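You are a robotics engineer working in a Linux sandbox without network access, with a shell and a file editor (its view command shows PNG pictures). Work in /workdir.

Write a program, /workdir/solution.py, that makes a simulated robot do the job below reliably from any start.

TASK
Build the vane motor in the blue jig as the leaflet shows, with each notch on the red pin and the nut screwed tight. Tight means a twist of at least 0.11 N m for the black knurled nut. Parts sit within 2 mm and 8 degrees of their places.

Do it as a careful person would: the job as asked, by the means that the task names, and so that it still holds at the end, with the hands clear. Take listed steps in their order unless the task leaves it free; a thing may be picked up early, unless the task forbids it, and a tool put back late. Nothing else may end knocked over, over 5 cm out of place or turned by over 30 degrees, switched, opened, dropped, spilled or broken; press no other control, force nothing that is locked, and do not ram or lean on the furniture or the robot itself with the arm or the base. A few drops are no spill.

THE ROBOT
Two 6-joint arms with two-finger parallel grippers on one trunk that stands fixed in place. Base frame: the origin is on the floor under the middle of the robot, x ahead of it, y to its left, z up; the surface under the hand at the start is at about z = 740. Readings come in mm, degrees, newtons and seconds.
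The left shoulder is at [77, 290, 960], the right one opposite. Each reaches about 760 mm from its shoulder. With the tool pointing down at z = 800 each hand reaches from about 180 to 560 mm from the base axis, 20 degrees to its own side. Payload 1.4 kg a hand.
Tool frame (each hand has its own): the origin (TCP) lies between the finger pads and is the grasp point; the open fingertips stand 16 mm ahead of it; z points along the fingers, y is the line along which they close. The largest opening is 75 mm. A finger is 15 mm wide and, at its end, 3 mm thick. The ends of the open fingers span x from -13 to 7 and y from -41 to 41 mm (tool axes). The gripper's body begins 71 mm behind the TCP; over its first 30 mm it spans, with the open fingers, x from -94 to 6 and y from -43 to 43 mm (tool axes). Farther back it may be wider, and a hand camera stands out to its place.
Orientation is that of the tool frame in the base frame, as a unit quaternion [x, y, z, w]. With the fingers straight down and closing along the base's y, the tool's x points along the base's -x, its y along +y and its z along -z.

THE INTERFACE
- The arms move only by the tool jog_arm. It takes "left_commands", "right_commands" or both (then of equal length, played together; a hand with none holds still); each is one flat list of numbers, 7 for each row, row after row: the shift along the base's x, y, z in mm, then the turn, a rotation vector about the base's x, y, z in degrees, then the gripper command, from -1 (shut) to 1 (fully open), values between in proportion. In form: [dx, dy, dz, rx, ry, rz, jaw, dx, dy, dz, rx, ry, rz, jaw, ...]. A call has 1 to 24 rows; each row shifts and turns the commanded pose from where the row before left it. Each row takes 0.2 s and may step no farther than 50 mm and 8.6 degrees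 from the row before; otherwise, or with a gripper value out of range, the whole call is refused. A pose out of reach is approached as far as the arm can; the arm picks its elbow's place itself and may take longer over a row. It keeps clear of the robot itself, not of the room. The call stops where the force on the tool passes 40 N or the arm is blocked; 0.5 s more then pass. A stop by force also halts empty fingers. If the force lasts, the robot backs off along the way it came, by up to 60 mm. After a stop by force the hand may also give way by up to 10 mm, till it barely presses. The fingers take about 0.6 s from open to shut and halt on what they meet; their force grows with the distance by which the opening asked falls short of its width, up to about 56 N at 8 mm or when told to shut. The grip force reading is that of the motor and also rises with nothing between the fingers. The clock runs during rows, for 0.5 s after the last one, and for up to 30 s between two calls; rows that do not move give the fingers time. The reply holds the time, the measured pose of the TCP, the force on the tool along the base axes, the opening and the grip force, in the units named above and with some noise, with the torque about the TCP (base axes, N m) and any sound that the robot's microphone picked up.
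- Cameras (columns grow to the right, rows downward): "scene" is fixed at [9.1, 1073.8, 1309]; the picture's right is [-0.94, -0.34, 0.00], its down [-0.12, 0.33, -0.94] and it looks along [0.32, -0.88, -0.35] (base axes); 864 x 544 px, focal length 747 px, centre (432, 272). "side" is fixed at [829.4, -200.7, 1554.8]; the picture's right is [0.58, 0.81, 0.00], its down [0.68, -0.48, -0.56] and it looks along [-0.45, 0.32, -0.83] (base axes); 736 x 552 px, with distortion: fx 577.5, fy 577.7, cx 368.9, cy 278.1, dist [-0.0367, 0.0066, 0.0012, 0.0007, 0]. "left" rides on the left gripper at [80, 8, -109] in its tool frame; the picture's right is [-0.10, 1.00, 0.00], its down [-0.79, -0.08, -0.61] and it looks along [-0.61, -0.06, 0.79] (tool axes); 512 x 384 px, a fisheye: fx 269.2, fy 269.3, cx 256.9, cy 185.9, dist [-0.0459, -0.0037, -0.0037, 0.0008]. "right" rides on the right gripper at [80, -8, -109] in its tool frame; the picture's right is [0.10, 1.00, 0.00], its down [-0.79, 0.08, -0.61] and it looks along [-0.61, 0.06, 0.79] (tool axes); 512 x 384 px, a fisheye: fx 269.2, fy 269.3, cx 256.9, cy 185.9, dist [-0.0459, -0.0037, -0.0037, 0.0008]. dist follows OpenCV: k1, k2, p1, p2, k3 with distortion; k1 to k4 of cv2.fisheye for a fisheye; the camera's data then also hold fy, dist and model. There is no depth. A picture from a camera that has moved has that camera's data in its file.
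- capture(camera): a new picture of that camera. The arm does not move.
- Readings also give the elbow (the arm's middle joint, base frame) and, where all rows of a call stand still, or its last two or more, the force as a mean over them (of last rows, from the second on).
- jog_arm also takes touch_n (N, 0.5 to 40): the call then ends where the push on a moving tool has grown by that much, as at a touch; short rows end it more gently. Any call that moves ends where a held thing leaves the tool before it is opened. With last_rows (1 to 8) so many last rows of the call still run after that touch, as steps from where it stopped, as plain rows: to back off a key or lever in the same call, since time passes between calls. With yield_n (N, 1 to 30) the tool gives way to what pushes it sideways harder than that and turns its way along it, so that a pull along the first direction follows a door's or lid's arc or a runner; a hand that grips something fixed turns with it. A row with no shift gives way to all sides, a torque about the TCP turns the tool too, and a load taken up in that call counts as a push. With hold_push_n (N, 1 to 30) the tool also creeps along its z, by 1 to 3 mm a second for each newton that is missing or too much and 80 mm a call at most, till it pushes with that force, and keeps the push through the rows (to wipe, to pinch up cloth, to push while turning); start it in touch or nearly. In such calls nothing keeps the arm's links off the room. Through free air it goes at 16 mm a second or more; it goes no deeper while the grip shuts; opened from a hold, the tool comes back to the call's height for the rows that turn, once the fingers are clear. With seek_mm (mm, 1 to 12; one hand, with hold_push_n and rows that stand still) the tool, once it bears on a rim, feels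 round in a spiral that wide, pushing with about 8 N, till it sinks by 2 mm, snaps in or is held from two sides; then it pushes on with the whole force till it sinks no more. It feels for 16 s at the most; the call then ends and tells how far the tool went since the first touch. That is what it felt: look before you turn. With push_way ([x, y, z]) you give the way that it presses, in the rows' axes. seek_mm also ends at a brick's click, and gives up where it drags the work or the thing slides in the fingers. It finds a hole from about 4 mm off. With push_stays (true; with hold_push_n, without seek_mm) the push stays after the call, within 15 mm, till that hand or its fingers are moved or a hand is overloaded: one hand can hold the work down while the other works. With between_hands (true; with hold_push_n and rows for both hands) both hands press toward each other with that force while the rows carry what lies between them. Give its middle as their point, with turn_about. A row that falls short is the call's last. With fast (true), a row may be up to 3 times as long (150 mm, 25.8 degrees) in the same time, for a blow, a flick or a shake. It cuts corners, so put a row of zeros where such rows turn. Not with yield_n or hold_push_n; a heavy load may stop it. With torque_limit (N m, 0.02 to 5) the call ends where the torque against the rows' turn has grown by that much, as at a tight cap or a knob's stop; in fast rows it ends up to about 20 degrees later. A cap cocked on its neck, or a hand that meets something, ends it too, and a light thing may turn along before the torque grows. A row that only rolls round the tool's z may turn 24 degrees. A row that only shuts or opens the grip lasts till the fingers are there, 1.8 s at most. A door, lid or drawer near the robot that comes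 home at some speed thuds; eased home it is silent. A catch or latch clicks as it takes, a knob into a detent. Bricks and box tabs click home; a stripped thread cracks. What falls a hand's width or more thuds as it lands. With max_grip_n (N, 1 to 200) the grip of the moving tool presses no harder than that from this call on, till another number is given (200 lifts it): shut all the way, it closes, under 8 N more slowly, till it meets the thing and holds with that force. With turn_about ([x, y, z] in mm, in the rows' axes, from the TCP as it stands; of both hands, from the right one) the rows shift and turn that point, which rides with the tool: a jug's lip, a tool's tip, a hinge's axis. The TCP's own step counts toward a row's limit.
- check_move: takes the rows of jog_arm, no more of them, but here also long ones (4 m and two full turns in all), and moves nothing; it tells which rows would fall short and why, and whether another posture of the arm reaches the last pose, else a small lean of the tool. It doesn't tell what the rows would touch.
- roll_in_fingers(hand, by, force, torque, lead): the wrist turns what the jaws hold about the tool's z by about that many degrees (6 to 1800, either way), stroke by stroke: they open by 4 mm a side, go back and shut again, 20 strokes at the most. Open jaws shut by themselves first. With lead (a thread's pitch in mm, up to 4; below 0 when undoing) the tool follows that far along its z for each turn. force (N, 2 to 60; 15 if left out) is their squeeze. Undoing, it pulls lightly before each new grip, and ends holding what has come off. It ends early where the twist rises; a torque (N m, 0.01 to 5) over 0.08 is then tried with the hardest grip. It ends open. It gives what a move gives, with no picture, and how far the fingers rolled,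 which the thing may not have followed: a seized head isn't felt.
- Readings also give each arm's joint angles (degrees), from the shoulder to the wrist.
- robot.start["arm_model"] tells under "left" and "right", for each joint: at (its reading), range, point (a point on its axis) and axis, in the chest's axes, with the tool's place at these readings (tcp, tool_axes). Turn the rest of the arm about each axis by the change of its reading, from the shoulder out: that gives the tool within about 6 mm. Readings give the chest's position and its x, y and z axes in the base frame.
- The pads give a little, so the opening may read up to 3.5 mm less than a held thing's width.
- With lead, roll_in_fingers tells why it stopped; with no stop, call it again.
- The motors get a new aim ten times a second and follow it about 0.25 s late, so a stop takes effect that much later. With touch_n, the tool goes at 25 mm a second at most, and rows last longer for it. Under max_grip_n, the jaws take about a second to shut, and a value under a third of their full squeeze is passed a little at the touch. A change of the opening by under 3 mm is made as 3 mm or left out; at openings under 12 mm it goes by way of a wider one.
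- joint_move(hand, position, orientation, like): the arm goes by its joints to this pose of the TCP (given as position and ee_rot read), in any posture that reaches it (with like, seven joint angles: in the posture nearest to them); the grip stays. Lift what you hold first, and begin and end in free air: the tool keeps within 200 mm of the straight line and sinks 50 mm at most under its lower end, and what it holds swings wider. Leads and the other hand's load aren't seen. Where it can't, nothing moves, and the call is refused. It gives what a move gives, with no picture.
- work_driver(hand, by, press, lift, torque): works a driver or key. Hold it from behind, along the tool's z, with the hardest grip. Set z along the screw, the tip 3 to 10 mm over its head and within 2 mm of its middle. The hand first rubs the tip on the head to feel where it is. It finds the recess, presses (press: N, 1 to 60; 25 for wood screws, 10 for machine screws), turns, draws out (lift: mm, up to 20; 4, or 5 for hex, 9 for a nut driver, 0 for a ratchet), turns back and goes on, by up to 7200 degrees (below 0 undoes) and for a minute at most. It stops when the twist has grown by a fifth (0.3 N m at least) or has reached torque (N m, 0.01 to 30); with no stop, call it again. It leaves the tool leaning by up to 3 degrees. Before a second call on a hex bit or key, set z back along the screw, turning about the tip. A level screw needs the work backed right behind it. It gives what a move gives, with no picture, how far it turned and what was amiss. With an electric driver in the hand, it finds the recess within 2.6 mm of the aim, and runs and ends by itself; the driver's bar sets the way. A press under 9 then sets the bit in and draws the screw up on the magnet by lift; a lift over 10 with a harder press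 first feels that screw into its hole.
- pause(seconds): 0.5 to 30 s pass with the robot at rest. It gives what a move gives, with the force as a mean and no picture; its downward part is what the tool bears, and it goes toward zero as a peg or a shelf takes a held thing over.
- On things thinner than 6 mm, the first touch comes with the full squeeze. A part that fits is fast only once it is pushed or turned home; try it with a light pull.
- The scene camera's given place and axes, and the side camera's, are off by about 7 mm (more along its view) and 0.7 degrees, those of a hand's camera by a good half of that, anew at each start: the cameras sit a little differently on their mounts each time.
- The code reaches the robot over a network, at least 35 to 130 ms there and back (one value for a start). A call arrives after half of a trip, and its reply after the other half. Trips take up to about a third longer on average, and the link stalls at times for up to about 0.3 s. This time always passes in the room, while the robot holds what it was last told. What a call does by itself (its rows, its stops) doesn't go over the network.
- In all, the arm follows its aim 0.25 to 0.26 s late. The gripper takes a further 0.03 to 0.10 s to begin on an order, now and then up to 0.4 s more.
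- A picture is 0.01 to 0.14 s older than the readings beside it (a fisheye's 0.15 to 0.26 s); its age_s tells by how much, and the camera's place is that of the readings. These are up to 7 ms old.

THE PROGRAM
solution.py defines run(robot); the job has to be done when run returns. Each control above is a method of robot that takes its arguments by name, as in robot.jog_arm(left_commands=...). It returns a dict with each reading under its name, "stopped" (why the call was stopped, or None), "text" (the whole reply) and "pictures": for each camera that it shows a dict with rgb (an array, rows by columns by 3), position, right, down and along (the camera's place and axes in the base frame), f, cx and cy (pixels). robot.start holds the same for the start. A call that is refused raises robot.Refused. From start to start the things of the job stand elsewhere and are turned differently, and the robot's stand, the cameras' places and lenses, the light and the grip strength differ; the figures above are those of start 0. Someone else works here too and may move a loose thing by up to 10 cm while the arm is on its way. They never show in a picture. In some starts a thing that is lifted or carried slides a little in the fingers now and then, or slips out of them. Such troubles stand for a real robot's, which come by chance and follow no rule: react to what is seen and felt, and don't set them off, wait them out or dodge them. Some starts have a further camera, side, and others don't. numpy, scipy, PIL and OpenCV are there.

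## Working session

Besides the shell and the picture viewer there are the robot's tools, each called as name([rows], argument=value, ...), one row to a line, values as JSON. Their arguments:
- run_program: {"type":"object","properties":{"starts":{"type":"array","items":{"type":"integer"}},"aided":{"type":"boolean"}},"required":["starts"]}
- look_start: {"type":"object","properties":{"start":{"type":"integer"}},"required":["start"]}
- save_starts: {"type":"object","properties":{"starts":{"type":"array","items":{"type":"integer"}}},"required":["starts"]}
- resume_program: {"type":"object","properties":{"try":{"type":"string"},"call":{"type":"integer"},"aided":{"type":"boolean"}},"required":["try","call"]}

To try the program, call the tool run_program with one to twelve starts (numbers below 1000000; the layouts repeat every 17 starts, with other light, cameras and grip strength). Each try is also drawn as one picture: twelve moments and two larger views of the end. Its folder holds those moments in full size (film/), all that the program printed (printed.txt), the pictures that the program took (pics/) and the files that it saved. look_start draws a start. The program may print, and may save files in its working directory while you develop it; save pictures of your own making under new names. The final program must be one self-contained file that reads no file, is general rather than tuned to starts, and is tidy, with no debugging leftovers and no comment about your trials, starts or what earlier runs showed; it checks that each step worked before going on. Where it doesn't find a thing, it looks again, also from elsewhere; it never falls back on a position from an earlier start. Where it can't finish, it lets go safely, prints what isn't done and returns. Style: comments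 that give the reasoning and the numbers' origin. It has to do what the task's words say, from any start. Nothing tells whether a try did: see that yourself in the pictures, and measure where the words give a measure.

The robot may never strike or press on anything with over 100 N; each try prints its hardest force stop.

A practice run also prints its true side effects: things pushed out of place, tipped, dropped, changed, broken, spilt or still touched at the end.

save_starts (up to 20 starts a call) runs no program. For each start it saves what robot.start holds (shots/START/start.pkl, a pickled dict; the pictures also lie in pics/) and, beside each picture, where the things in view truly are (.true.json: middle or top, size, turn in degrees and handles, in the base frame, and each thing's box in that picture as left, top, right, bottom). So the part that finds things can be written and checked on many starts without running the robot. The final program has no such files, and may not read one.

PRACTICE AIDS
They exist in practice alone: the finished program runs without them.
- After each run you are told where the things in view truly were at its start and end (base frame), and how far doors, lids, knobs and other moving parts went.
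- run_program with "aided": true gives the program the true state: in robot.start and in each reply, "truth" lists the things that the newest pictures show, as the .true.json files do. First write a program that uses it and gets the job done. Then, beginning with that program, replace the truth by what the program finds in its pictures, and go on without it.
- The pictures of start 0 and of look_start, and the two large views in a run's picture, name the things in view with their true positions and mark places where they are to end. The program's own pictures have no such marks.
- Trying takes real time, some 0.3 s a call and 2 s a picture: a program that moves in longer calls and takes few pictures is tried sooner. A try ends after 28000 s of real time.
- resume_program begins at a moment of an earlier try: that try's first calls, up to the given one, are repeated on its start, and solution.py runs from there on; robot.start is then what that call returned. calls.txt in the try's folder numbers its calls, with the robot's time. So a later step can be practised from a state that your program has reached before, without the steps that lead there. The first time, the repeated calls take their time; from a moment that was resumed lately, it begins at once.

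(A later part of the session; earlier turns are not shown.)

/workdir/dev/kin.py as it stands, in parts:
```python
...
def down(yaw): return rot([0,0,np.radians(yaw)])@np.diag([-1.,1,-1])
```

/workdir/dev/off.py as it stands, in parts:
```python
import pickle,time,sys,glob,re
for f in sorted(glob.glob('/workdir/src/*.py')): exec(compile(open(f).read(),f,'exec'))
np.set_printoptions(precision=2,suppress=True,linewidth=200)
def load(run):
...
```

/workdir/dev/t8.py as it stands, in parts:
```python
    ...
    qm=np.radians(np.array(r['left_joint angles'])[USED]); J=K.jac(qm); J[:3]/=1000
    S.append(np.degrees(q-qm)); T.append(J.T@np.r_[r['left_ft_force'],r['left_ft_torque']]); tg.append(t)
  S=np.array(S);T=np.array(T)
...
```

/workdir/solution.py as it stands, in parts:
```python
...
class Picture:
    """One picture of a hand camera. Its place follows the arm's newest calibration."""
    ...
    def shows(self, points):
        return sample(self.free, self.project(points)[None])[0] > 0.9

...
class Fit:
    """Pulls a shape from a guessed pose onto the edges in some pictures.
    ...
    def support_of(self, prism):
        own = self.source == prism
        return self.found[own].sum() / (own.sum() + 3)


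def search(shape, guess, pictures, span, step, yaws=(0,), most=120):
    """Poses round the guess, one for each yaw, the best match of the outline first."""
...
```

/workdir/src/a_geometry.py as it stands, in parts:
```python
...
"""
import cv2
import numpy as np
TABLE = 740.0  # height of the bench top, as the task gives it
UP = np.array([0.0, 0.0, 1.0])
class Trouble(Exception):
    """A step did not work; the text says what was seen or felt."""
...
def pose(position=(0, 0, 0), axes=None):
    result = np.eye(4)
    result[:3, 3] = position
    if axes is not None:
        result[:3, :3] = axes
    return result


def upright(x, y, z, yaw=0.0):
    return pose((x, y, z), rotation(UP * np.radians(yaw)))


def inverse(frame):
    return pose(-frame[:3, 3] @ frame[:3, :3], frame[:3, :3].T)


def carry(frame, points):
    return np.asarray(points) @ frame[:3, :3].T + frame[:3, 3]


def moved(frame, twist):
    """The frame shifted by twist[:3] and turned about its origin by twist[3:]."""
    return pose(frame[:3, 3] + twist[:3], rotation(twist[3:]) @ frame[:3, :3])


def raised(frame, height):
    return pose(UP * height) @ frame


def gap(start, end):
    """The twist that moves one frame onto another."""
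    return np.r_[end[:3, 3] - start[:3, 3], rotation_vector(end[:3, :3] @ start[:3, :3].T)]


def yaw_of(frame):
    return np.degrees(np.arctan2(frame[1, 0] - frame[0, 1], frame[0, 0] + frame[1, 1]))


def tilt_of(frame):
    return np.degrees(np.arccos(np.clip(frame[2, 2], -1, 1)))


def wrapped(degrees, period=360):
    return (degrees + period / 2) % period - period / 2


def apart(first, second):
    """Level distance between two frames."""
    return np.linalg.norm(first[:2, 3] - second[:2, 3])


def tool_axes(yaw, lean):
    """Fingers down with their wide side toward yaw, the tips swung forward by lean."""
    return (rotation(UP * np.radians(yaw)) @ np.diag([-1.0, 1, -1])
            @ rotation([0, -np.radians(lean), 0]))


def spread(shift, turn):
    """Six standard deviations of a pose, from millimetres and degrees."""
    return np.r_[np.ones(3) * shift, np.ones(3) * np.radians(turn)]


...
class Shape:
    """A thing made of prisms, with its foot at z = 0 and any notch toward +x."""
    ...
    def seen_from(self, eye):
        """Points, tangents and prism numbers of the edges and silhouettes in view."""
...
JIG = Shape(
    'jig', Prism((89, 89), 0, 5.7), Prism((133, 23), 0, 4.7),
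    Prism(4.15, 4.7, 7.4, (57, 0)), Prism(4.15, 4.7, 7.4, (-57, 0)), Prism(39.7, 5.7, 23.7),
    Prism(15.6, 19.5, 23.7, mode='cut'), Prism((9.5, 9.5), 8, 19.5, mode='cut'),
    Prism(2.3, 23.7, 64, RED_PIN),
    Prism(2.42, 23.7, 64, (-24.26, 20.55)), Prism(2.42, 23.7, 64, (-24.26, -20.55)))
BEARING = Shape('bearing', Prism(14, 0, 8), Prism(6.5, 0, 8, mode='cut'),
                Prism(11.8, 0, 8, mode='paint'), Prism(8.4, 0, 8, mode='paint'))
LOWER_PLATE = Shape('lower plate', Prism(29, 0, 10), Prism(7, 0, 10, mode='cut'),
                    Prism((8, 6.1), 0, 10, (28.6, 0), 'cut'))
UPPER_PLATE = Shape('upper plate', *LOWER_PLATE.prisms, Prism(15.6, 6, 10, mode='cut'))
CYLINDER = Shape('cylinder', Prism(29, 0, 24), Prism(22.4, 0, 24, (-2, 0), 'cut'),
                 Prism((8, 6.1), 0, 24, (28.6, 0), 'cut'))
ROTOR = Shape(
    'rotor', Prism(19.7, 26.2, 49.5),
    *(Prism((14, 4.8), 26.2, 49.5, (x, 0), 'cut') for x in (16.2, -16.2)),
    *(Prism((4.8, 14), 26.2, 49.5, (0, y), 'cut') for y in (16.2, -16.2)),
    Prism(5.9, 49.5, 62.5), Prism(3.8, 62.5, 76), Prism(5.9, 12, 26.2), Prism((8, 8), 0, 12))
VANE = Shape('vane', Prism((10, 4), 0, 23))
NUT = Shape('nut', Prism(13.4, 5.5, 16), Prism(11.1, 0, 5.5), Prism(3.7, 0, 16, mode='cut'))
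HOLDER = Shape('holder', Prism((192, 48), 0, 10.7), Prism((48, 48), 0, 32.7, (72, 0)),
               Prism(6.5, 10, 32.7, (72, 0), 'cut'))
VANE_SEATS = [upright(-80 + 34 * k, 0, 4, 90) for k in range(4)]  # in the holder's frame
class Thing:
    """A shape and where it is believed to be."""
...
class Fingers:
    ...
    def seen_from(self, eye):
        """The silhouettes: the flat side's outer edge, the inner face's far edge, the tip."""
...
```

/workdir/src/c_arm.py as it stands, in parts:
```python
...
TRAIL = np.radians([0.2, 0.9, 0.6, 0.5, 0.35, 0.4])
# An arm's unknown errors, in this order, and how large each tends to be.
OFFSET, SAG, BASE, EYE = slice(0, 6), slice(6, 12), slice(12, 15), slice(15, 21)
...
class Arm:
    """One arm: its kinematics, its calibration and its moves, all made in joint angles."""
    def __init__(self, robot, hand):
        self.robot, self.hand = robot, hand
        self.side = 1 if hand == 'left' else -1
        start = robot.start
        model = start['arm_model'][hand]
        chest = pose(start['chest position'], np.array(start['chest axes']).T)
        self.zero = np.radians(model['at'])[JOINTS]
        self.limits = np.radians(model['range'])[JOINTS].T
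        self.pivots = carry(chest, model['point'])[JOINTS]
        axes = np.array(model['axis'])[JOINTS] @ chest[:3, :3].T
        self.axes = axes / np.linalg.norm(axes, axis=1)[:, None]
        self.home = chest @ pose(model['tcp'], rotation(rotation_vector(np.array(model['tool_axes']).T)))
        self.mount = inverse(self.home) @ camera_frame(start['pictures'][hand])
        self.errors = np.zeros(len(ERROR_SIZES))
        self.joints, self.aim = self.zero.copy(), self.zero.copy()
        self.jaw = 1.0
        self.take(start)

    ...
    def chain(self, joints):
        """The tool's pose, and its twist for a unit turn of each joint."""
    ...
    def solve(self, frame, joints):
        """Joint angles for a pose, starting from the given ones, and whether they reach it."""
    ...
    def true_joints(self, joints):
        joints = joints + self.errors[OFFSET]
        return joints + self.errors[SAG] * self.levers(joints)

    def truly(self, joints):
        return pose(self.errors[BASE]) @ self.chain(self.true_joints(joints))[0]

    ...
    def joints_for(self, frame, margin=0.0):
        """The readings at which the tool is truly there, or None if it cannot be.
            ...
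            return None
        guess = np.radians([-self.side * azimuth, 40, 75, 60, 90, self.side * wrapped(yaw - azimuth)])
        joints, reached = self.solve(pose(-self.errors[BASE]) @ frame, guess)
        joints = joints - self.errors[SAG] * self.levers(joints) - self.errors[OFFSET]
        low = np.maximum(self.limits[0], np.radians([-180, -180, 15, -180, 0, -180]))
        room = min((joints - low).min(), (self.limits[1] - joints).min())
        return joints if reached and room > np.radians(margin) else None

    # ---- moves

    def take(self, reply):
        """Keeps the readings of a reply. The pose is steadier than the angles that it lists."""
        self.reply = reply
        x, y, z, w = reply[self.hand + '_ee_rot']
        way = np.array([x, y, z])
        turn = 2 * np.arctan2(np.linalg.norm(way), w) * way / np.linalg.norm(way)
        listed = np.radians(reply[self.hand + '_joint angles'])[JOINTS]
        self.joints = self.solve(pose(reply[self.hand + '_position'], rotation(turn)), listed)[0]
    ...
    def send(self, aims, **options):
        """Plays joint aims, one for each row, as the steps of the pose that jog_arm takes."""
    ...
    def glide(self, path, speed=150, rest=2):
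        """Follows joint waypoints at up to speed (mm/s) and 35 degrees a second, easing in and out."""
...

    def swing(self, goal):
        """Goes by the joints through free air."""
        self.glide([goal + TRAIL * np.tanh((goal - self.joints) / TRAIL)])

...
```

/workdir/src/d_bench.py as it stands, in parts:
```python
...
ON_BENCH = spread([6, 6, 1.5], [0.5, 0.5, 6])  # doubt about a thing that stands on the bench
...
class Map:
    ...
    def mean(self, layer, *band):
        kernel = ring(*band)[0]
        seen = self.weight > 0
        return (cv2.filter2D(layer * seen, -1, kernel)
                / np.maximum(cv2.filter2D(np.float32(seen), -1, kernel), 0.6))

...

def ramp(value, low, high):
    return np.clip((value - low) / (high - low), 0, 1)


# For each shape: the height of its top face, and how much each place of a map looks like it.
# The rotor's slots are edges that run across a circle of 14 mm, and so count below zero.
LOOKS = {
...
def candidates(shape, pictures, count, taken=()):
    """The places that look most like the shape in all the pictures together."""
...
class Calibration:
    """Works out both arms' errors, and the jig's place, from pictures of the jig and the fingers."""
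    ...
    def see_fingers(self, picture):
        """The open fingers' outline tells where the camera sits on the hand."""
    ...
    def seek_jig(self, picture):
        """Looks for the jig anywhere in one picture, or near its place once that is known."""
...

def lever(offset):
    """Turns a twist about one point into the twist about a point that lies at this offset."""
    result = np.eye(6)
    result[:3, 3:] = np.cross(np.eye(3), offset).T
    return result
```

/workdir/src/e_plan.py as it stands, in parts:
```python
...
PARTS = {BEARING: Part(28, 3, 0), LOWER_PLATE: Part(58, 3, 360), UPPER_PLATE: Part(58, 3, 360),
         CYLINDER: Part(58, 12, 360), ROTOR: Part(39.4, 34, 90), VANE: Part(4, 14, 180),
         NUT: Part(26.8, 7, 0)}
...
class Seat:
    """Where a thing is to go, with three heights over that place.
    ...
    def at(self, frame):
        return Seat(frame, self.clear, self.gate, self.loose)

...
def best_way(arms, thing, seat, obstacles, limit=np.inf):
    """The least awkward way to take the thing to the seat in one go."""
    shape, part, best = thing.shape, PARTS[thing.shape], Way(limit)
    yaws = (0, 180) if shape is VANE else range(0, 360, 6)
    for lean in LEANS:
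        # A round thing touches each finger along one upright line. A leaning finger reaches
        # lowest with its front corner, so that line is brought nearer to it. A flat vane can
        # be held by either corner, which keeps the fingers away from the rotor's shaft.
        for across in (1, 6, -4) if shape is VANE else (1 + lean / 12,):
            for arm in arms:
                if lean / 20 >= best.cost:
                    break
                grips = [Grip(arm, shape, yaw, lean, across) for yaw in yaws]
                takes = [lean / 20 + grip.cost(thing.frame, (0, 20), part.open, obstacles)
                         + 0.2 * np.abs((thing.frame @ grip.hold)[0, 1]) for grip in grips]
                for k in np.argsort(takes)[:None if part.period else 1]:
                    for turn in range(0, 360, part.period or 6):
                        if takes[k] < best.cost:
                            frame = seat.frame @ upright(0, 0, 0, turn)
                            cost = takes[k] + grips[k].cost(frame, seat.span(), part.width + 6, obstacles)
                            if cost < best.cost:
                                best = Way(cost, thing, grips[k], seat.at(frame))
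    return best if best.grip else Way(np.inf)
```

```bash
cd /workdir && python3 - <<'E'
s=open('src/e_plan.py').read()
s=s.replace("for across in (1, 6, -4) if","for across in (1, 6, -4, 9) if")
open('src/e_plan.py','w').write(s)
s=open('src/d_bench.py').read()
a=s.index("def lever(offset)"); lev=s[a:]; s=s[:a]
open('src/d_bench.py','w').write(s)
s=open('src/a_geometry.py').read()
s=s.replace("def yaw_of(frame)",lev.rstrip()+"\n\n\ndef yaw_of(frame)")
s=s.replace("def apart(first",'''def ramp(value, low, high):
    """0 at low and beyond, 1 at high and beyond."""
    return np.clip((value - low) / (high - low), 0, 1)


def apart(first''')
open('src/a_geometry.py','w').write(s)
s=open('src/d_bench.py').read()
s=s.replace('''def ramp(value, low, high):
    return np.clip((value - low) / (high - low), 0, 1)


''','')
open('src/d_bench.py','w').write(s)
s=open('src/c_arm.py').read()
s=s.replace('''# An arm's unknown errors''','''# A pulse of one row moves a joint only when it passes PULSE_START, then by 1/PULSE_GAIN of the rest.
PULSE_START = np.radians([0.3, 0.8, 0.5, 0.3, 0.1, 0.2])
PULSE_GAIN = np.array([5, 1.8, 2.5, 3.5, 4.5, 4])
STIFFNESS = np.array([80, 80, 80, 40, 10, 10]) * 1000.0  # N mm per radian, from the force readings
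SAFE = TABLE + 100  # the tallest thing, the finished motor, stands 88 mm high
# An arm's unknown errors''')
s=s.replace("        self.jaw = 1.0\n","        self.bias = np.zeros(6)  # the aim's lead that holds the joints against unmodelled weight\n        self.jaw = 1.0\n")
s=s.replace('''    # ---- moves
''','''    def reaching(self, frame):
        """Like joints_for, but where the pose is too far or high the wrist comes toward the shoulder."""
        way = np.r_[frame[:2, 3] - self.pivots[0, :2], 0]
        axis = np.cross(way, UP) / np.linalg.norm(way)
        for tilt in np.radians(np.r_[0:6:0.5, 6:45:3]):
            joints = self.joints_for(moved(frame, np.r_[0, 0, 0, tilt * axis]), 1.0)
            if joints is not None:
                return joints
        raise Trouble(f'the {self.hand} arm cannot reach {frame[:3, 3].round()}')

    def slopes_at(self, point):
        """The twist of a point of the tool for a unit turn of each joint."""
        tool, slopes = self.chain(self.true_joints(self.joints))
        return lever(tool[:3, :3] @ point) @ slopes

    # ---- moves
''')
a=s.index("    def swing(self")
s=s[:a]+'''    def follow(self, path, speed=150):
        """Goes through joint waypoints, each joint's aim leading by what it trails."""
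        path = np.array([self.joints, *path])
        steps = np.diff(path, axis=0)
        lead = self.bias + TRAIL * np.tanh(3 * steps / TRAIL)
        self.glide([path[0] + lead[0], *(path[1:] + lead)], speed)
        # A joint that was running at the end shows by its miss how far off its bias is.
        running = np.abs(steps[-1]) > 1.5 * TRAIL
        self.bias += 0.5 * running * np.clip(path[-1] - self.joints, -0.015, 0.015)

    def line(self, goal, speed=80):
        """Moves the tool straight to a pose."""
        self.follow(self.straight(self.tool(), goal), speed)

    def straight(self, start, goal):
        twist = gap(start, goal)
        count = int(np.linalg.norm(twist[:3]) / 20) + 1
        return [self.reaching(moved(start, twist * (k + 1) / count)) for k in range(count)]

    def travel(self, goal, hang=0.0):
        """Goes up to the safe height, across by the joints and down. hang: of a load, under the tips."""
        level = SAFE + 18 + hang
        start = self.tool()
        over = raised(goal, max(0, level - goal[2, 3]))
        if apart(start, goal) < 12 and np.linalg.norm(gap(start, goal)[3:]) < 0.15:
            return self.line(goal)
        path = self.straight(start, raised(start, max(0, level - start[2, 3])))
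        first, last = path[-1], self.reaching(over)
        for share in np.linspace(0, 1, 9)[1:]:
            joints = first + share * (last - first)
            between = self.truly(joints)
            path.append(joints if between[2, 3] > level - 3
                        else self.reaching(raised(between, level - between[2, 3])))
        self.follow(path + self.straight(over, goal) * int(over[2, 3] > goal[2, 3]))

    def settle(self, goal, point=(0, 0, 16), within=(0.5, 0.8, 1.0), tries=10):
        """Taps the joints until a point of the tool is within (level mm, height mm, degrees) of its goal.

        Friction makes a slow push end in a jump of millimetres; a short pulse moves by tenths.
        """
        scale = 1 / spread(np.array(within)[[0, 0, 1]], within[2])
        # The shoulder and the elbow step least evenly, so the other joints do what they can.
        effort = np.diag(1 / np.radians([0.5, 0.3, 0.3, 0.6, 0.8, 1.5]) ** 2)
        for attempt in range(tries + 1):
            error = gap(self.tool() @ pose(point), goal @ pose(point)) * scale
            if max(np.hypot(*error[:2]), abs(error[2]), np.linalg.norm(error[3:])) < 1 or attempt == tries:
                print('      settle', attempt, (error / scale * [1, 1, 1, 57.3, 57.3, 57.3]).round(2), np.degrees(self.bias).round(1))  # DEBUG
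                return attempt < tries
            slopes = self.slopes_at(point) * scale[:, None]
            step = np.linalg.solve(slopes.T @ slopes + effort, slopes.T @ error)
            wanted = self.joints + step
            pulse = PULSE_START * np.tanh(step / 0.001) + PULSE_GAIN * np.clip(step, -0.007, 0.007)
            self.send([wanted + self.bias + pulse, wanted + self.bias, wanted + self.bias])
            LOG.notes.append(('pulse', step, pulse, wanted - self.joints))  # DEBUG
            self.bias += 0.25 * np.clip(wanted - self.joints, -0.005, 0.005)

    def pushing(self, force, point):
        """The lead of the joints' aims that makes a point of the tool push with this force (N)."""
        give = self.slopes_at(point)[:3].T @ force / STIFFNESS
        return self.bias + give + TRAIL * np.tanh(4 * give / TRAIL)

    def relax(self):
        """Takes all strain off the joints, so that nothing jumps when the fingers open."""
        self.send([self.joints + self.bias] * 2)

    def set_jaw(self, opening):
        """Sets the opening for the next rows; the 75 mm span the command's range in proportion."""
        self.jaw = opening / 37.5 - 1

    def grip(self, opening):
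        self.set_jaw(opening)
        self.send([self.aim] * 4)

    def look(self):
        return Picture(self, self.robot.capture(camera=self.hand)['pictures'][self.hand])


'''
open('src/c_arm.py','w').write(s)
E
cat > src/f_survey.py <<'E'
# ---------------------------------------------------------------- what lies where

# Poses from which the left hand sees its half of the bench: x, y, z, yaw and lean.
# They keep clear of a leaflet that stands as near as 500 mm. The right hand's are mirrored.
OVERVIEWS = ((250, 180, 950, 0, 0), (370, 160, 940, -10, 5), (450, 140, 930, -15, 15), (400, 60, 930, -35, 15))
PARKED = (250, 330, 950, 0, 0)
LOOSE = (HOLDER, LOWER_PLATE, UPPER_PLATE, BEARING, BEARING, CYLINDER, ROTOR, NUT)


def own_pose(arm, x, y, z, yaw, lean):
    return pose((x, y * arm.side, z), tool_axes(yaw * arm.side, lean))


def best_views(thing, pictures, count):
    """The pictures that show most of a thing from nearest by."""
    def merit(picture):
        shown = picture.shows(carry(thing.frame, thing.shape.points)).mean()
        return shown ** 2 / np.linalg.norm(picture.camera[:3, 3] - thing.frame[:3, 3]) ** 2
    return sorted(pictures, key=merit)[::-1][:count]


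def locate(shape, guess, picture, span, turned=True, blockers=()):
    """Fits a thing that stands on the bench within span of the guess, at any yaw if it may have turned."""
    period = 360 if shape is HOLDER else PARTS[shape].period
    step = max(1.2, np.linalg.norm(picture.camera[:3, 3] - guess[:3, 3]) / 130)
    rough = range(0, period, 5 if shape is HOLDER else 15) if turned and shape in (HOLDER, ROTOR) else (0,)
    fit = max((Fit(shape, frame, [picture], ON_BENCH, blockers=blockers)
               for frame in search(shape, guess, [picture], span, step, rough)[:3]), key=lambda f: f.support)
    if turned and period == 360 and shape is not HOLDER:
        fit = max((Fit(shape, frame, [picture], ON_BENCH, blockers=blockers)
                   for frame in search(shape, fit.frame, [picture], 2, 1, range(0, 360, 3), 400)[:3]),
                  key=lambda f: f.support)
    return fit


class Bench:
    """Keeps the jig, the parts in it, and the loose things."""

    def __init__(self, arms):
        self.arms, self.calibration = arms, Calibration(arms)
        self.loose, self.built, self.back = [], [], 0.0

    def stack(self, jig):
        """The parts built in so far, for a pose of the jig."""
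        return [Thing(part.shape, jig @ part.frame) for part in self.built]

    def things(self, but=None):
        jig = self.calibration.jig
        return [Thing(JIG, jig), *self.stack(jig), *(t for t in self.loose if t is not but)]

    def obstacles(self, but=None):
        """Points on all things, and on a wall that stands and leans as the leaflet may."""
        wall = [[self.back + 0.73 * height, y, TABLE + height]
                for height in range(0, 260, 10) for y in range(-300, 300, 15)]
        return np.concatenate([carry(t.frame, t.shape.seen_from(np.array([300, 0, 3000.0]))[0])
                               for t in self.things(but)] + [wall])

    def park(self, arm):
        if apart(arm.tool(), own_pose(arm, *PARKED)) > 40:
            arm.travel(own_pose(arm, *PARKED))

    def call(self, arm):
        """Makes room for one arm to work."""
        self.park(self.arms[arm is self.arms[0]])

    def overview(self, arm):
        self.call(arm)
        arm.set_jaw(75)
        pictures = []
        for view in OVERVIEWS:
            arm.travel(own_pose(arm, *view))
            pictures.append(arm.look())
        return pictures

    def calibrate(self, arm):
        """Takes pictures of the fingers and the jig from many sides; returns them all."""
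        pictures = self.overview(arm)
        for picture in pictures:
            self.calibration.see_fingers(picture)
        for picture in pictures[::-1]:
            self.calibration.seek_jig(picture)
        if self.calibration.jig is None:
            return pictures
        for view in self.views_of(arm, raised(self.calibration.jig, 20), 4):
            arm.travel(view)
            pictures.append(arm.look())
            fit = self.calibration.seek_jig(pictures[-1])
            print('  jig view', view[:3, 3].round(), fit and (fit.count, round(fit.support, 2), gap(fit.frame, self.calibration.jig)[:3].round(1)))  # DEBUG
        return pictures

    def views_of(self, arm, target, count):
        """Poses at a safe height that show the target beside the fingertips, from far-apart sides."""
        views = []
        for yaw in range(-135, 136, 15):
            for lean in (0, 15, 30):
                axes = tool_axes(yaw, lean)
                eye, sight = axes @ arm.mount[:3, 3], axes @ [-0.37, 0, 0.93]
                distance = (SAFE + 30 + eye[2] - target[2, 3]) / -sight[2]
                view = pose(target[:3, 3] - distance * sight - eye, axes)
                if arm.joints_for(view, 6) is not None:
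                    views.append((yaw, lean, view))
        chosen = views[:1]
        while len(chosen) < min(count, len(views)):
            chosen.append(max(views, key=lambda v: min(np.hypot(v[0] - c[0], 2 * (v[1] - c[1])) for c in chosen)))
        return [view for *_, view in sorted(chosen, key=lambda v: v[0])]

    def spot(self, shape, pictures, but=None):
        """The thing of this shape that the pictures show best and that is not known yet."""
        best, others = (0.2, None), self.things(but)
        for score, place in candidates(shape, pictures, 3, others):
            fits = [locate(shape, place, picture, 20 if shape is HOLDER else 6, blockers=others)
                    for picture in best_views(Thing(shape, place), pictures, 2)]
            merit = score + np.mean([f.support for f in fits]) - 0.5
            if shape is LOWER_PLATE or shape is UPPER_PLATE:
                merit += (1 if shape is UPPER_PLATE else -1) * (self.pocket(fits[0].frame, pictures) - 0.5)
            print('   ', shape.name, place[:2, 3], round(score, 2), [(round(f.support, 2), round(yaw_of(f.frame))) for f in fits], round(merit, 2))  # DEBUG
            if merit > best[0]:
                best = merit, max(fits, key=lambda f: f.support).frame
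        return best[1]

    @staticmethod
    def pocket(frame, pictures):
        """How well the rim of a bearing pocket shows on a plate."""
        return np.mean([Fit(UPPER_PLATE, frame, [picture], ON_BENCH).support_of(3)
                        for picture in best_views(Thing(UPPER_PLATE, frame), pictures, 3)])

    def survey(self):
        """Calibrates both arms and finds every loose thing."""
        pictures = [picture for arm in self.arms for picture in self.calibrate(arm)]
        if self.calibration.jig is None:
            raise Trouble('the jig is not in sight')
        for picture in pictures:
            picture.locate()
        for shape in LOOSE:
            frame = self.spot(shape, pictures)
            if frame is None:
                raise Trouble(f'the {shape.name} is not in sight')
            self.loose.append(Thing(shape, upright(*frame[:2, 3], TABLE, yaw_of(frame))))
        self.holder = self.loose[0]
        for seat in VANE_SEATS:
            self.loose.append(Thing(VANE, self.holder.frame @ seat))
            self.loose[-1].seat = seat
        # The leaflet stands behind everything; its foot is taken to be 15 mm beyond the farthest thing.
        self.back = 15 + max(carry(t.frame, t.shape.points)[:, 0].max() for t in self.things())


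E
cat > src/g_job.py <<'E'
# ---------------------------------------------------------------- the job

def stacked(height, clear, gate, loose=0.0):
    """A seat on the jig's axis, from heights over the bench."""
    return Seat(upright(0, 0, height), clear - height, gate - height, loose)


# The leaflet's order. The posts end at 67, the rotor's body at 57.5, its shaft at 70.5, its thread at 84.
STEPS = [(BEARING, stacked(20, 67, 24, 1.5)), (LOWER_PLATE, stacked(24, 67, 67)), (ROTOR, stacked(8, 34, 34)),
         (CYLINDER, stacked(34, 84, 67)), *[(VANE, None)] * 4, (UPPER_PLATE, stacked(58, 84, 70.5)),
         (BEARING, stacked(64, 84, 70.5)), (NUT, stacked(72, 84, 84, 10))]


def report(twist):  # DEBUG
    return (twist * [1, 1, 1, 57.3, 57.3, 57.3]).round(1)  # DEBUG


class Hand:
    """One arm's dealings with one thing: taking it, carrying it and seating it."""

    def __init__(self, bench, way):
        self.bench, self.thing, self.grip, self.seat = bench, way.thing, way.grip, way.seat
        self.arm, self.shape, self.part = way.grip.arm, way.thing.shape, PARTS[way.thing.shape]
        self.held = inverse(self.grip.hold)  # the thing in the tool frame
        self.jig = bench.calibration.jig

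    def sight(self, span):
        """Looks at the thing where it stands."""
        picture, thing = self.arm.look(), self.thing
        if self.shape is VANE:
            holder = self.bench.holder
            fit = locate(HOLDER, holder.frame, picture, span, False)
            holder.frame = fit.frame
            frame = fit.frame @ thing.seat
        else:
            fit = locate(self.shape, thing.frame, picture, span, span > 4, self.bench.things(thing))
            frame = fit.frame
        turn = wrapped(yaw_of(frame) - yaw_of(thing.frame), self.part.period) if self.part.period else 0
        frame = upright(*frame[:3, 3], yaw_of(thing.frame) + turn)
        print('   sight', fit.count, round(fit.support, 2), report(gap(thing.frame, frame)), 'z', round(frame[2, 3], 1))  # DEBUG
        if fit.support < 0.5:
            raise Trouble(f'the {self.shape.name} is not where it was')
        thing.frame = frame

    def take(self):
        arm, hold = self.arm, self.grip.hold
        self.bench.call(arm)
        arm.set_jaw(75)
        arm.travel(raised(self.thing.frame @ hold, SAFE - TABLE - self.part.tips))
        self.sight(12)
        arm.set_jaw(self.part.open)
        arm.line(raised(self.thing.frame @ hold, self.shape.high[2] - self.part.tips + 8))
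        self.sight(5)
        arm.settle(raised(self.thing.frame @ hold, self.shape.high[2] - self.part.tips + 8), within=(2, 4, 1.5))
        arm.line(raised(self.thing.frame @ hold, 1.5), 40)
        self.sight(3)
        arm.settle(self.thing.frame @ hold, within=(0.8, 0.7, 0.8))
        before = inverse(arm.tool()) @ self.thing.frame
        arm.grip(0)
        self.held = before
        self.held[1, 3] = 0
        print('   gripped', arm.opening, arm.reply[arm.hand + '_finger_force'], report(gap(inverse(hold), before)))  # DEBUG
        self.see_held(arm.look())
        arm.line(raised(arm.tool(), 20), 40)
        self.see_held(arm.look())

    def see_held(self, picture):
        """Measures how the thing sits in the fingers. It can slide along the pads and swing between them."""
        if not self.part.width - 4.5 < self.arm.opening < self.part.width + 2:
            raise Trouble(f'the {self.shape.name} is not in the fingers')
        doubt = spread([1, 0.5, 0.7], [0.7, 2, 1.5])
        fit = Fit(self.shape, picture.tool @ self.held, [picture], doubt, picture.tool[:3, :3])
        held = inverse(picture.tool) @ fit.frame
        print('   held', fit.count, round(fit.support, 2), report(gap(self.held, held)), 'total', report(gap(inverse(self.grip.hold), held)))  # DEBUG
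        LOG.notes.append(('held', len(LOG.log), self.shape.name, inverse(picture.camera) @ fit.frame))  # DEBUG
        self.held = held

    def see_jig(self, picture, holding=True):
        blockers = self.bench.stack(self.jig) + [Thing(self.shape, picture.tool @ self.held)] * holding
        fit = Fit(JIG, self.jig, [picture], spread(3, 0.7), blockers=blockers, reach=6)
        print('   jig', fit.count, round(fit.support, 2), report(gap(self.jig, fit.frame)), 'tilt', round(tilt_of(fit.frame), 2))  # DEBUG
        LOG.notes.append(('jig', len(LOG.log), 'jig', inverse(picture.camera) @ fit.frame))  # DEBUG
        self.jig = fit.frame

    def target(self, rise):
        """The tool's pose that holds the thing this far over its seat."""
        return self.jig @ raised(self.place, rise) @ inverse(self.held)

    def miss(self):
        """How far the thing is from its seat, as a twist."""
        return gap(self.jig @ self.place, self.arm.tool() @ self.held)

    def align(self, rise, level):
        for attempt in range(5):
            picture = self.arm.look()
            self.see_held(picture)
            self.see_jig(picture)
            miss = self.miss()
            print('  align', round(rise, 1), report(miss))  # DEBUG
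            if np.hypot(*miss[:2]) < level and abs(miss[2] - rise) < 2 * level + 0.5 and np.abs(miss[3:]).max() < 0.03:
                return
            self.arm.settle(self.target(rise), self.held[:3, 3], (0.6 * level, 2 * level, 1.2))

    def wiggle(self, force):
        """Presses lightly and circles, until the thing sinks or has roamed 2 mm."""
        arm, point = self.arm, self.held[:3, 3]
        start = self.miss()
        for side in (1.0, 1.5, 2.0, 2.6, 3.3):
            centre = arm.reaching(self.target(self.miss()[2]))
            ring = [centre + arm.pushing([side * np.cos(a), side * np.sin(a), -force], point)
                    for a in np.arange(1, 11) * np.pi / 4]
            arm.send(ring)
            miss = self.miss()
            print('    wiggle', side, report(miss), arm.reply[arm.hand + '_ft_force'])  # DEBUG
            if miss[2] < start[2] - 2 or miss[2] < self.seat.loose + 0.7:
                return True
        return False

    def lower(self):
        arm = self.arm
        while (rise := self.miss()[2]) > self.seat.loose + 0.7:
            goal = max(rise - 7, self.seat.loose - 0.7)
            arm.line(self.target(goal), 20)
            print('  lower', round(goal, 1), report(self.miss()), arm.reply[arm.hand + '_ft_force'])  # DEBUG
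            if self.miss()[2] > max(rise - 2, self.seat.loose + 0.7):
                self.see_held(arm.look())  # DEBUG
                if not self.wiggle(4):
                    return False
        return True

    def put(self):
        arm, seat = self.arm, self.seat
        self.place = inverse(self.jig) @ seat.frame
        arm.travel(self.target(seat.clear + 8), self.part.tips)
        self.align(seat.clear + 8, 1.5)
        for attempt in range(4):
            arm.line(self.target(seat.gate + 2), 30)
            self.align(seat.gate + 2, 0.5)
            if self.lower():
                break
            arm.line(self.target(seat.gate + 5), 30)
        else:
            raise Trouble(f'the {self.shape.name} does not go in')
        picture = arm.look()
        self.see_held(picture)
        self.see_jig(picture)
        print('  in', report(self.miss()))  # DEBUG
        if self.shape is NUT:
            return
        arm.relax()
        arm.grip(self.part.width + 9)
        arm.line(raised(arm.tool(), self.shape.high[2] - self.part.tips + 10), 40)
        arm.grip(75)
        picture = arm.look()
        self.see_jig(picture, False)
        fit = Fit(self.shape, self.jig @ self.place, [picture], spread([1, 1, 3], [2, 2, 5]),
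                  blockers=[Thing(JIG, self.jig), *self.bench.stack(self.jig)])
        print('  placed', fit.count, round(fit.support, 2), report(gap(self.jig @ self.place, fit.frame)))  # DEBUG
        LOG.notes.append(('placed', len(LOG.log), self.shape.name, inverse(picture.camera) @ fit.frame))  # DEBUG
        self.bench.loose.remove(self.thing)
        self.bench.built.append(Thing(self.shape, inverse(self.jig) @ fit.frame if self.shape is ROTOR else self.place))


class Job:
    def __init__(self, robot):
        self.arms = [Arm(robot, hand) for hand in ('left', 'right')]
        self.bench = Bench(self.arms)

    def plan(self, shape, seat):
        bench, jig = self.bench, self.bench.calibration.jig
        things = [thing for thing in bench.loose if thing.shape is shape]
        if shape is VANE:
            rotor = bench.built[2].frame
            slots = [rotor @ upright(0, 0, 26.2, yaw) @ upright(14.7, 0, 0) for yaw in range(0, 360, 90)]
            seats = [Seat(jig @ slot, 23.3, 23.3, 16.5) for slot in slots
                     if all(apart(slot, part.frame) > 5 for part in bench.built)]
        else:
            seats = [seat.at(jig @ seat.frame)]
        ways = [[best_way(self.arms, thing, seat, bench.obstacles(thing)) for seat in seats] for thing in things]
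        order = min(itertools.permutations(range(len(things)), len(seats)),
                    key=lambda order: sum(min(ways[t][s].cost, 20) for s, t in enumerate(order)))
        way = min((ways[t][s] for s, t in enumerate(order)), key=lambda way: way.cost)
        if way.grip is None:
            raise Trouble(f'no arm can bring the {shape.name} to the jig')
        return way

    def build(self):
        if not self.bench.loose:
            self.bench.survey()
        while len(self.bench.built) < len(STEPS):
            checkpoint(self)  # DEBUG
            way = self.plan(*STEPS[len(self.bench.built)])
            print('==', way.thing.shape.name, 'call', len(LOG.log), way.grip.arm.hand, 'lean', way.grip.lean, 'cost', round(way.cost, 1), 'at', way.thing.frame[:2, 3].round(), 'yaws', [round(yaw_of(f @ way.grip.hold @ np.diag([-1, 1, -1, 1.]))) for f in (way.thing.frame, way.seat.frame)])  # DEBUG
            hand = Hand(self.bench, way)
            hand.take()
            hand.put()
            if way.thing.shape is NUT:
                break


def run(robot):
    job = Job(robot) if not RESUME else resumed(robot)
    try:
        job.build()
    except Trouble as trouble:
        print('Not done:', trouble)
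E
sed -i 's/^import cv2$/import itertools\n\nimport cv2/' src/a_geometry.py
cat > dev/wrap.py <<'E'


# ======== practice wrapper ========
import pickle as _pk, traceback as _tb, time as _time, io as _io
np.set_printoptions(suppress=True,linewidth=200)
class _Log:
    def __init__(s,robot): s.r=robot; s.start=robot.start; s.Refused=robot.Refused; s.log=[]; s.notes=[]; s.base=0; s.start0=robot.start
    def __getattr__(s,name):
        f=getattr(s.r,name)
        def g(**k):
            r=f(**k); s.log.append((name,k,r)); return r
        return g
def _named(): return {k:v for k,v in globals().items() if isinstance(v,Shape) or (isinstance(v,type) and v.__module__==Shape.__module__)}
class _P(_pk.Pickler):
    def persistent_id(s,o):
        if o is LOG: return 'LOG'
        if isinstance(o,(Shape,type)): return next((k for k,v in _named().items() if v is o),None)
    def reducer_override(s,o):
        import copyreg
        if type(o) in _named().values() and not isinstance(o,Shape): return (copyreg._reconstructor,(type(o),object,None),o.__dict__)
        return NotImplemented
class _U(_pk.Unpickler):
    def persistent_load(s,k): return globals()[k]
def checkpoint(job):
    with open('ck_%d.pkl'%(LOG.base+len(LOG.log)),'wb') as f: _P(f).dump((job,LOG.start0))
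def resumed(robot):
    import base64,zlib
    job,LOG.start0=_U(_io.BytesIO(zlib.decompress(base64.b64decode(RESUME[1])))).load(); LOG.base=RESUME[0]
    return job
_run=run
def run(robot):
    global LOG
    LOG=_Log(robot); t=_time.process_time()
    LOG.start0={k:({c:{a:b for a,b in p.items() if a!='rgb'} for c,p in v.items()} if k=='pictures' else v) for k,v in robot.start.items()}
    try: _run(LOG)
    except Exception: _tb.print_exc()
    print('calls',len(LOG.log),'cpu %.0f'%(_time.process_time()-t))
    _pk.dump((LOG.start0,LOG.log,LOG.notes),open('log.pkl','wb'))
E
cat > build.py <<'E'
"""build.py [final | RUN CALL] [extra=file]: joins src/*.py into solution.py"""
import sys,glob,base64,zlib,re
args=[a for a in sys.argv[1:] if '=' not in a]; extra=[a.split('=')[1] for a in sys.argv[1:] if a.startswith('extra=')]
s=''.join(open(f).read() for f in sorted(glob.glob('src/*.py')))
if args==['final']:
    s=''.join(l for l in s.splitlines(True) if not l.rstrip().endswith('# DEBUG')).replace(' if not RESUME else resumed(robot)','')
    s=re.sub(r'\n{4,}','\n\n\n',s)
else:
    s=s.replace('print(','_say(').replace("_say('Not done","_tell('Not done")
    s+='\nRESUME=%r\n'%((int(args[1]),base64.b64encode(zlib.compress(open(f'runs/{args[0]}/ck_{args[1]}.pkl','rb').read()))) if args else None,)
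    s+="_F=[]\ndef _say(*a,**k):\n    if not _F: _F.append(open('trace.txt','w'))\n    print(*a,file=_F[0],flush=True,**k)\ndef _tell(*a): _say(*a); print(*a)\n"
    s+=''.join(open(f).read().replace('print(','_say(') for f in extra)+open('dev/wrap.py').read()
open('solution.py','w').write(s); compile(s,'solution.py','exec')
E
python3 build.py && cat > dev/t15.py <<'E'
exec(open('dev/off.py').read())
for s in sys.argv[1:]:
    st,log,notes,arms,pics=load('006_start'+s); t=time.time()
    B=Bench(arms); 
    def cal(arm):
        P=[p for p in pics if p.arm is arm]
        for p in P: B.calibration.see_fingers(p)
        for p in P[::-1]: B.calibration.seek_jig(p)
        return P
    B.calibrate=cal; B.survey(); print(time.time()-t)
    print([(t['name'][-6:],t['centre'][:2],wrapped(t['yaw']+180)) for t in log[3][2].get('truth',[]) if any(k in t['name'] for k in('plate','cyl','rotor','nylon'))])
E
python3 dev/t15.py 0 12
```

```text
    holder [503.5 -47. ] 0.4 [(np.float64(0.97), -11), (np.float64(0.92), -11)] 0.84
    holder [ 715.  -120.5] 0.25 [(np.float64(0.56), -179), (np.float64(0.75), -2)] 0.4
    holder [434.5 -33.5] 0.24 [(np.float64(0.6), 169), (np.float64(0.65), 169)] 0.37
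    lower plate [440.5 229. ] 0.59 [(np.float64(0.93), 87), (np.float64(0.94), 90)] 1.44
    lower plate [541. 181.] 0.42 [(np.float64(0.82), 42), (np.float64(0.86), 42)] 0.7
    lower plate [227.5 227.5] 0.17 [(np.float64(0.45), 129), (np.float64(0.52), -108)] 0.32
    upper plate [541. 181.] 0.42 [(np.float64(0.84), 45), (np.float64(0.86), 45)] 0.82
    upper plate [227.5 227.5] 0.17 [(np.float64(0.47), -123), (np.float64(0.54), -144)] 0.08
    upper plate [287.5 302.5] 0.11 [(np.float64(0.31), 102), (np.float64(0.45), 9)] -0.37
    bearing [322.  -5.] 0.79 [(np.float64(0.5), 0), (np.float64(0.64), 0)] 0.86
    bearing [ 494.5 -135.5] 0.78 [(np.float64(0.71), 0), (np.float64(0.78), 0)] 1.03
    bearing [461.5  44.5] 0.25 [(np.float64(0.15), 0), (np.float64(0.38), 0)] 0.02
    bearing [322.  -5.] 0.79 [(np.float64(0.5), 0), (np.float64(0.64), 0)] 0.86
    bearing [461.5  44.5] 0.25 [(np.float64(0.15), 0), (np.float64(0.38), 0)] 0.02
    bearing [514.   44.5] 0.2 [(np.float64(0.0), 0), (np.float64(0.44), 0)] -0.08
    cylinder [389.5  77.5] 0.77 [(np.float64(0.98), -110), (np.float64(0.98), -108)] 1.25
    cylinder [ 553. -164.] 0.29 [(np.float64(0.47), -21), (np.float64(0.38), 57)] 0.21
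    cylinder [ 638.5 -119. ] 0.27 [(np.float64(0.38), 105), (np.float64(0.57), 135)] 0.24
    rotor [311.5 140.5] 0.79 [(np.float64(0.85), 3), (np.float64(0.85), 3)] 1.14
    rotor [170.5 202. ] 0.33 [(np.float64(0.33), 63), (np.float64(0.63), -1)] 0.31
    rotor [ 179.5 -185. ] 0.31 [(np.float64(0.46), 44), (np.float64(0.21), 0)] 0.14
    nut [ 571. -170.] 0.59 [(np.float64(0.89), 0), (np.float64(0.93), 0)] 1.0
    nut [ 166. -149.] 0.28 [(np.float64(0.48), 0), (np.float64(0.57), 0)] 0.31
    nut [ 182.5 -366.5] 0.28 [(np.float64(0.62), 0), (np.float64(0.45), 0)] 0.31
24.938438892364502
[(' plate', [451.0, 224.0], 89.0), (' plate', [552.0, 177.0], 39.0), ('linder', [399.0, 74.0], -111.0), (' rotor', [322.0, 137.0], 2.0)]
    holder [476.5  20.5] 0.41 [(np.float64(0.92), 6), (np.float64(0.96), 8)] 0.85
    holder [748. -65.] 0.31 [(np.float64(0.38), 178), (np.float64(0.7), 4)] 0.35
    holder [679. -50.] 0.18 [(np.float64(0.37), -89), (np.float64(0.53), -91)] 0.13
    lower plate [433. 169.] 0.63 [(np.float64(0.96), -63), (np.float64(0.86), -60)] 0.67
    lower plate [436.  281.5] 0.56 [(np.float64(0.93), 90), (np.float64(0.91), 87)] 1.15
    lower plate [277. 292.] 0.17 [(np.float64(0.54), -141), (np.float64(0.49), 144)] 0.38
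    upper plate [433. 169.] 0.63 [(np.float64(0.95), -63), (np.float64(0.94), -60)] 1.45
    upper plate [277. 292.] 0.17 [(np.float64(0.51), -144), (np.float64(0.38), 51)] -0.02
    upper plate [244.  245.5] 0.14 [(np.float64(0.59), 87), (np.float64(0.32), 132)] -0.14
    bearing [382.  97.] 0.8 [(np.float64(0.0), 0), (np.float64(0.58), 0)] 0.59
    bearing [392.5 -83. ] 0.44 [(np.float64(0.29), 0), (np.float64(0.8), 0)] 0.48
    bearing [ 254.5 -386. ] 0.23 [(np.float64(0.3), 0), (np.float64(0.55), 0)] 0.15
    bearing [392.5 -83. ] 0.44 [(np.float64(0.29), 0), (np.float64(0.8), 0)] 0.48
    bearing [380.5  88. ] 0.25 [(np.float64(0.0), 0), (np.float64(0.5), 0)] 0.0
    bearing [ 254.5 -386. ] 0.23 [(np.float64(0.3), 0), (np.float64(0.55), 0)] 0.15
    cylinder [617.5 190. ] 0.51 [(np.float64(0.92), -97), (np.float64(0.92), -115)] 0.93
    cylinder [608.5  46. ] 0.25 [(np.float64(0.65), 132), (np.float64(0.42), 156)] 0.28
    cylinder [379.  88.] 0.22 [(np.float64(0.49), -16), (np.float64(0.39), -3)] 0.16
    rotor [ 490. -164.] 0.56 [(np.float64(0.95), 63), (np.float64(0.91), 65)] 0.98
    rotor [586.  188.5] 0.37 [(np.float64(0.64), 75), (np.float64(0.63), 58)] 0.5
    rotor [ 232.  -309.5] 0.29 [(np.float64(0.56), 2), (np.float64(0.64), 77)] 0.39
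    nut [629.5  43. ] 0.5 [(np.float64(0.93), 0), (np.float64(0.87), 0)] 0.9
    nut [589.  203.5] 0.27 [(np.float64(0.64), 0), (np.float64(0.53), 0)] 0.36
    nut [166.  161.5] 0.25 [(np.float64(0.55), 0), (np.float64(0.35), 0)] 0.2
25.514131546020508
[(' plate', [449.0, 272.0], 89.0), (' plate', [444.0, 162.0], -64.0), ('linder', [628.0, 179.0], -71.0), (' rotor', [485.0, -170.0], 151.0), ('holder', [471.0, 12.0], -85.0)]
```

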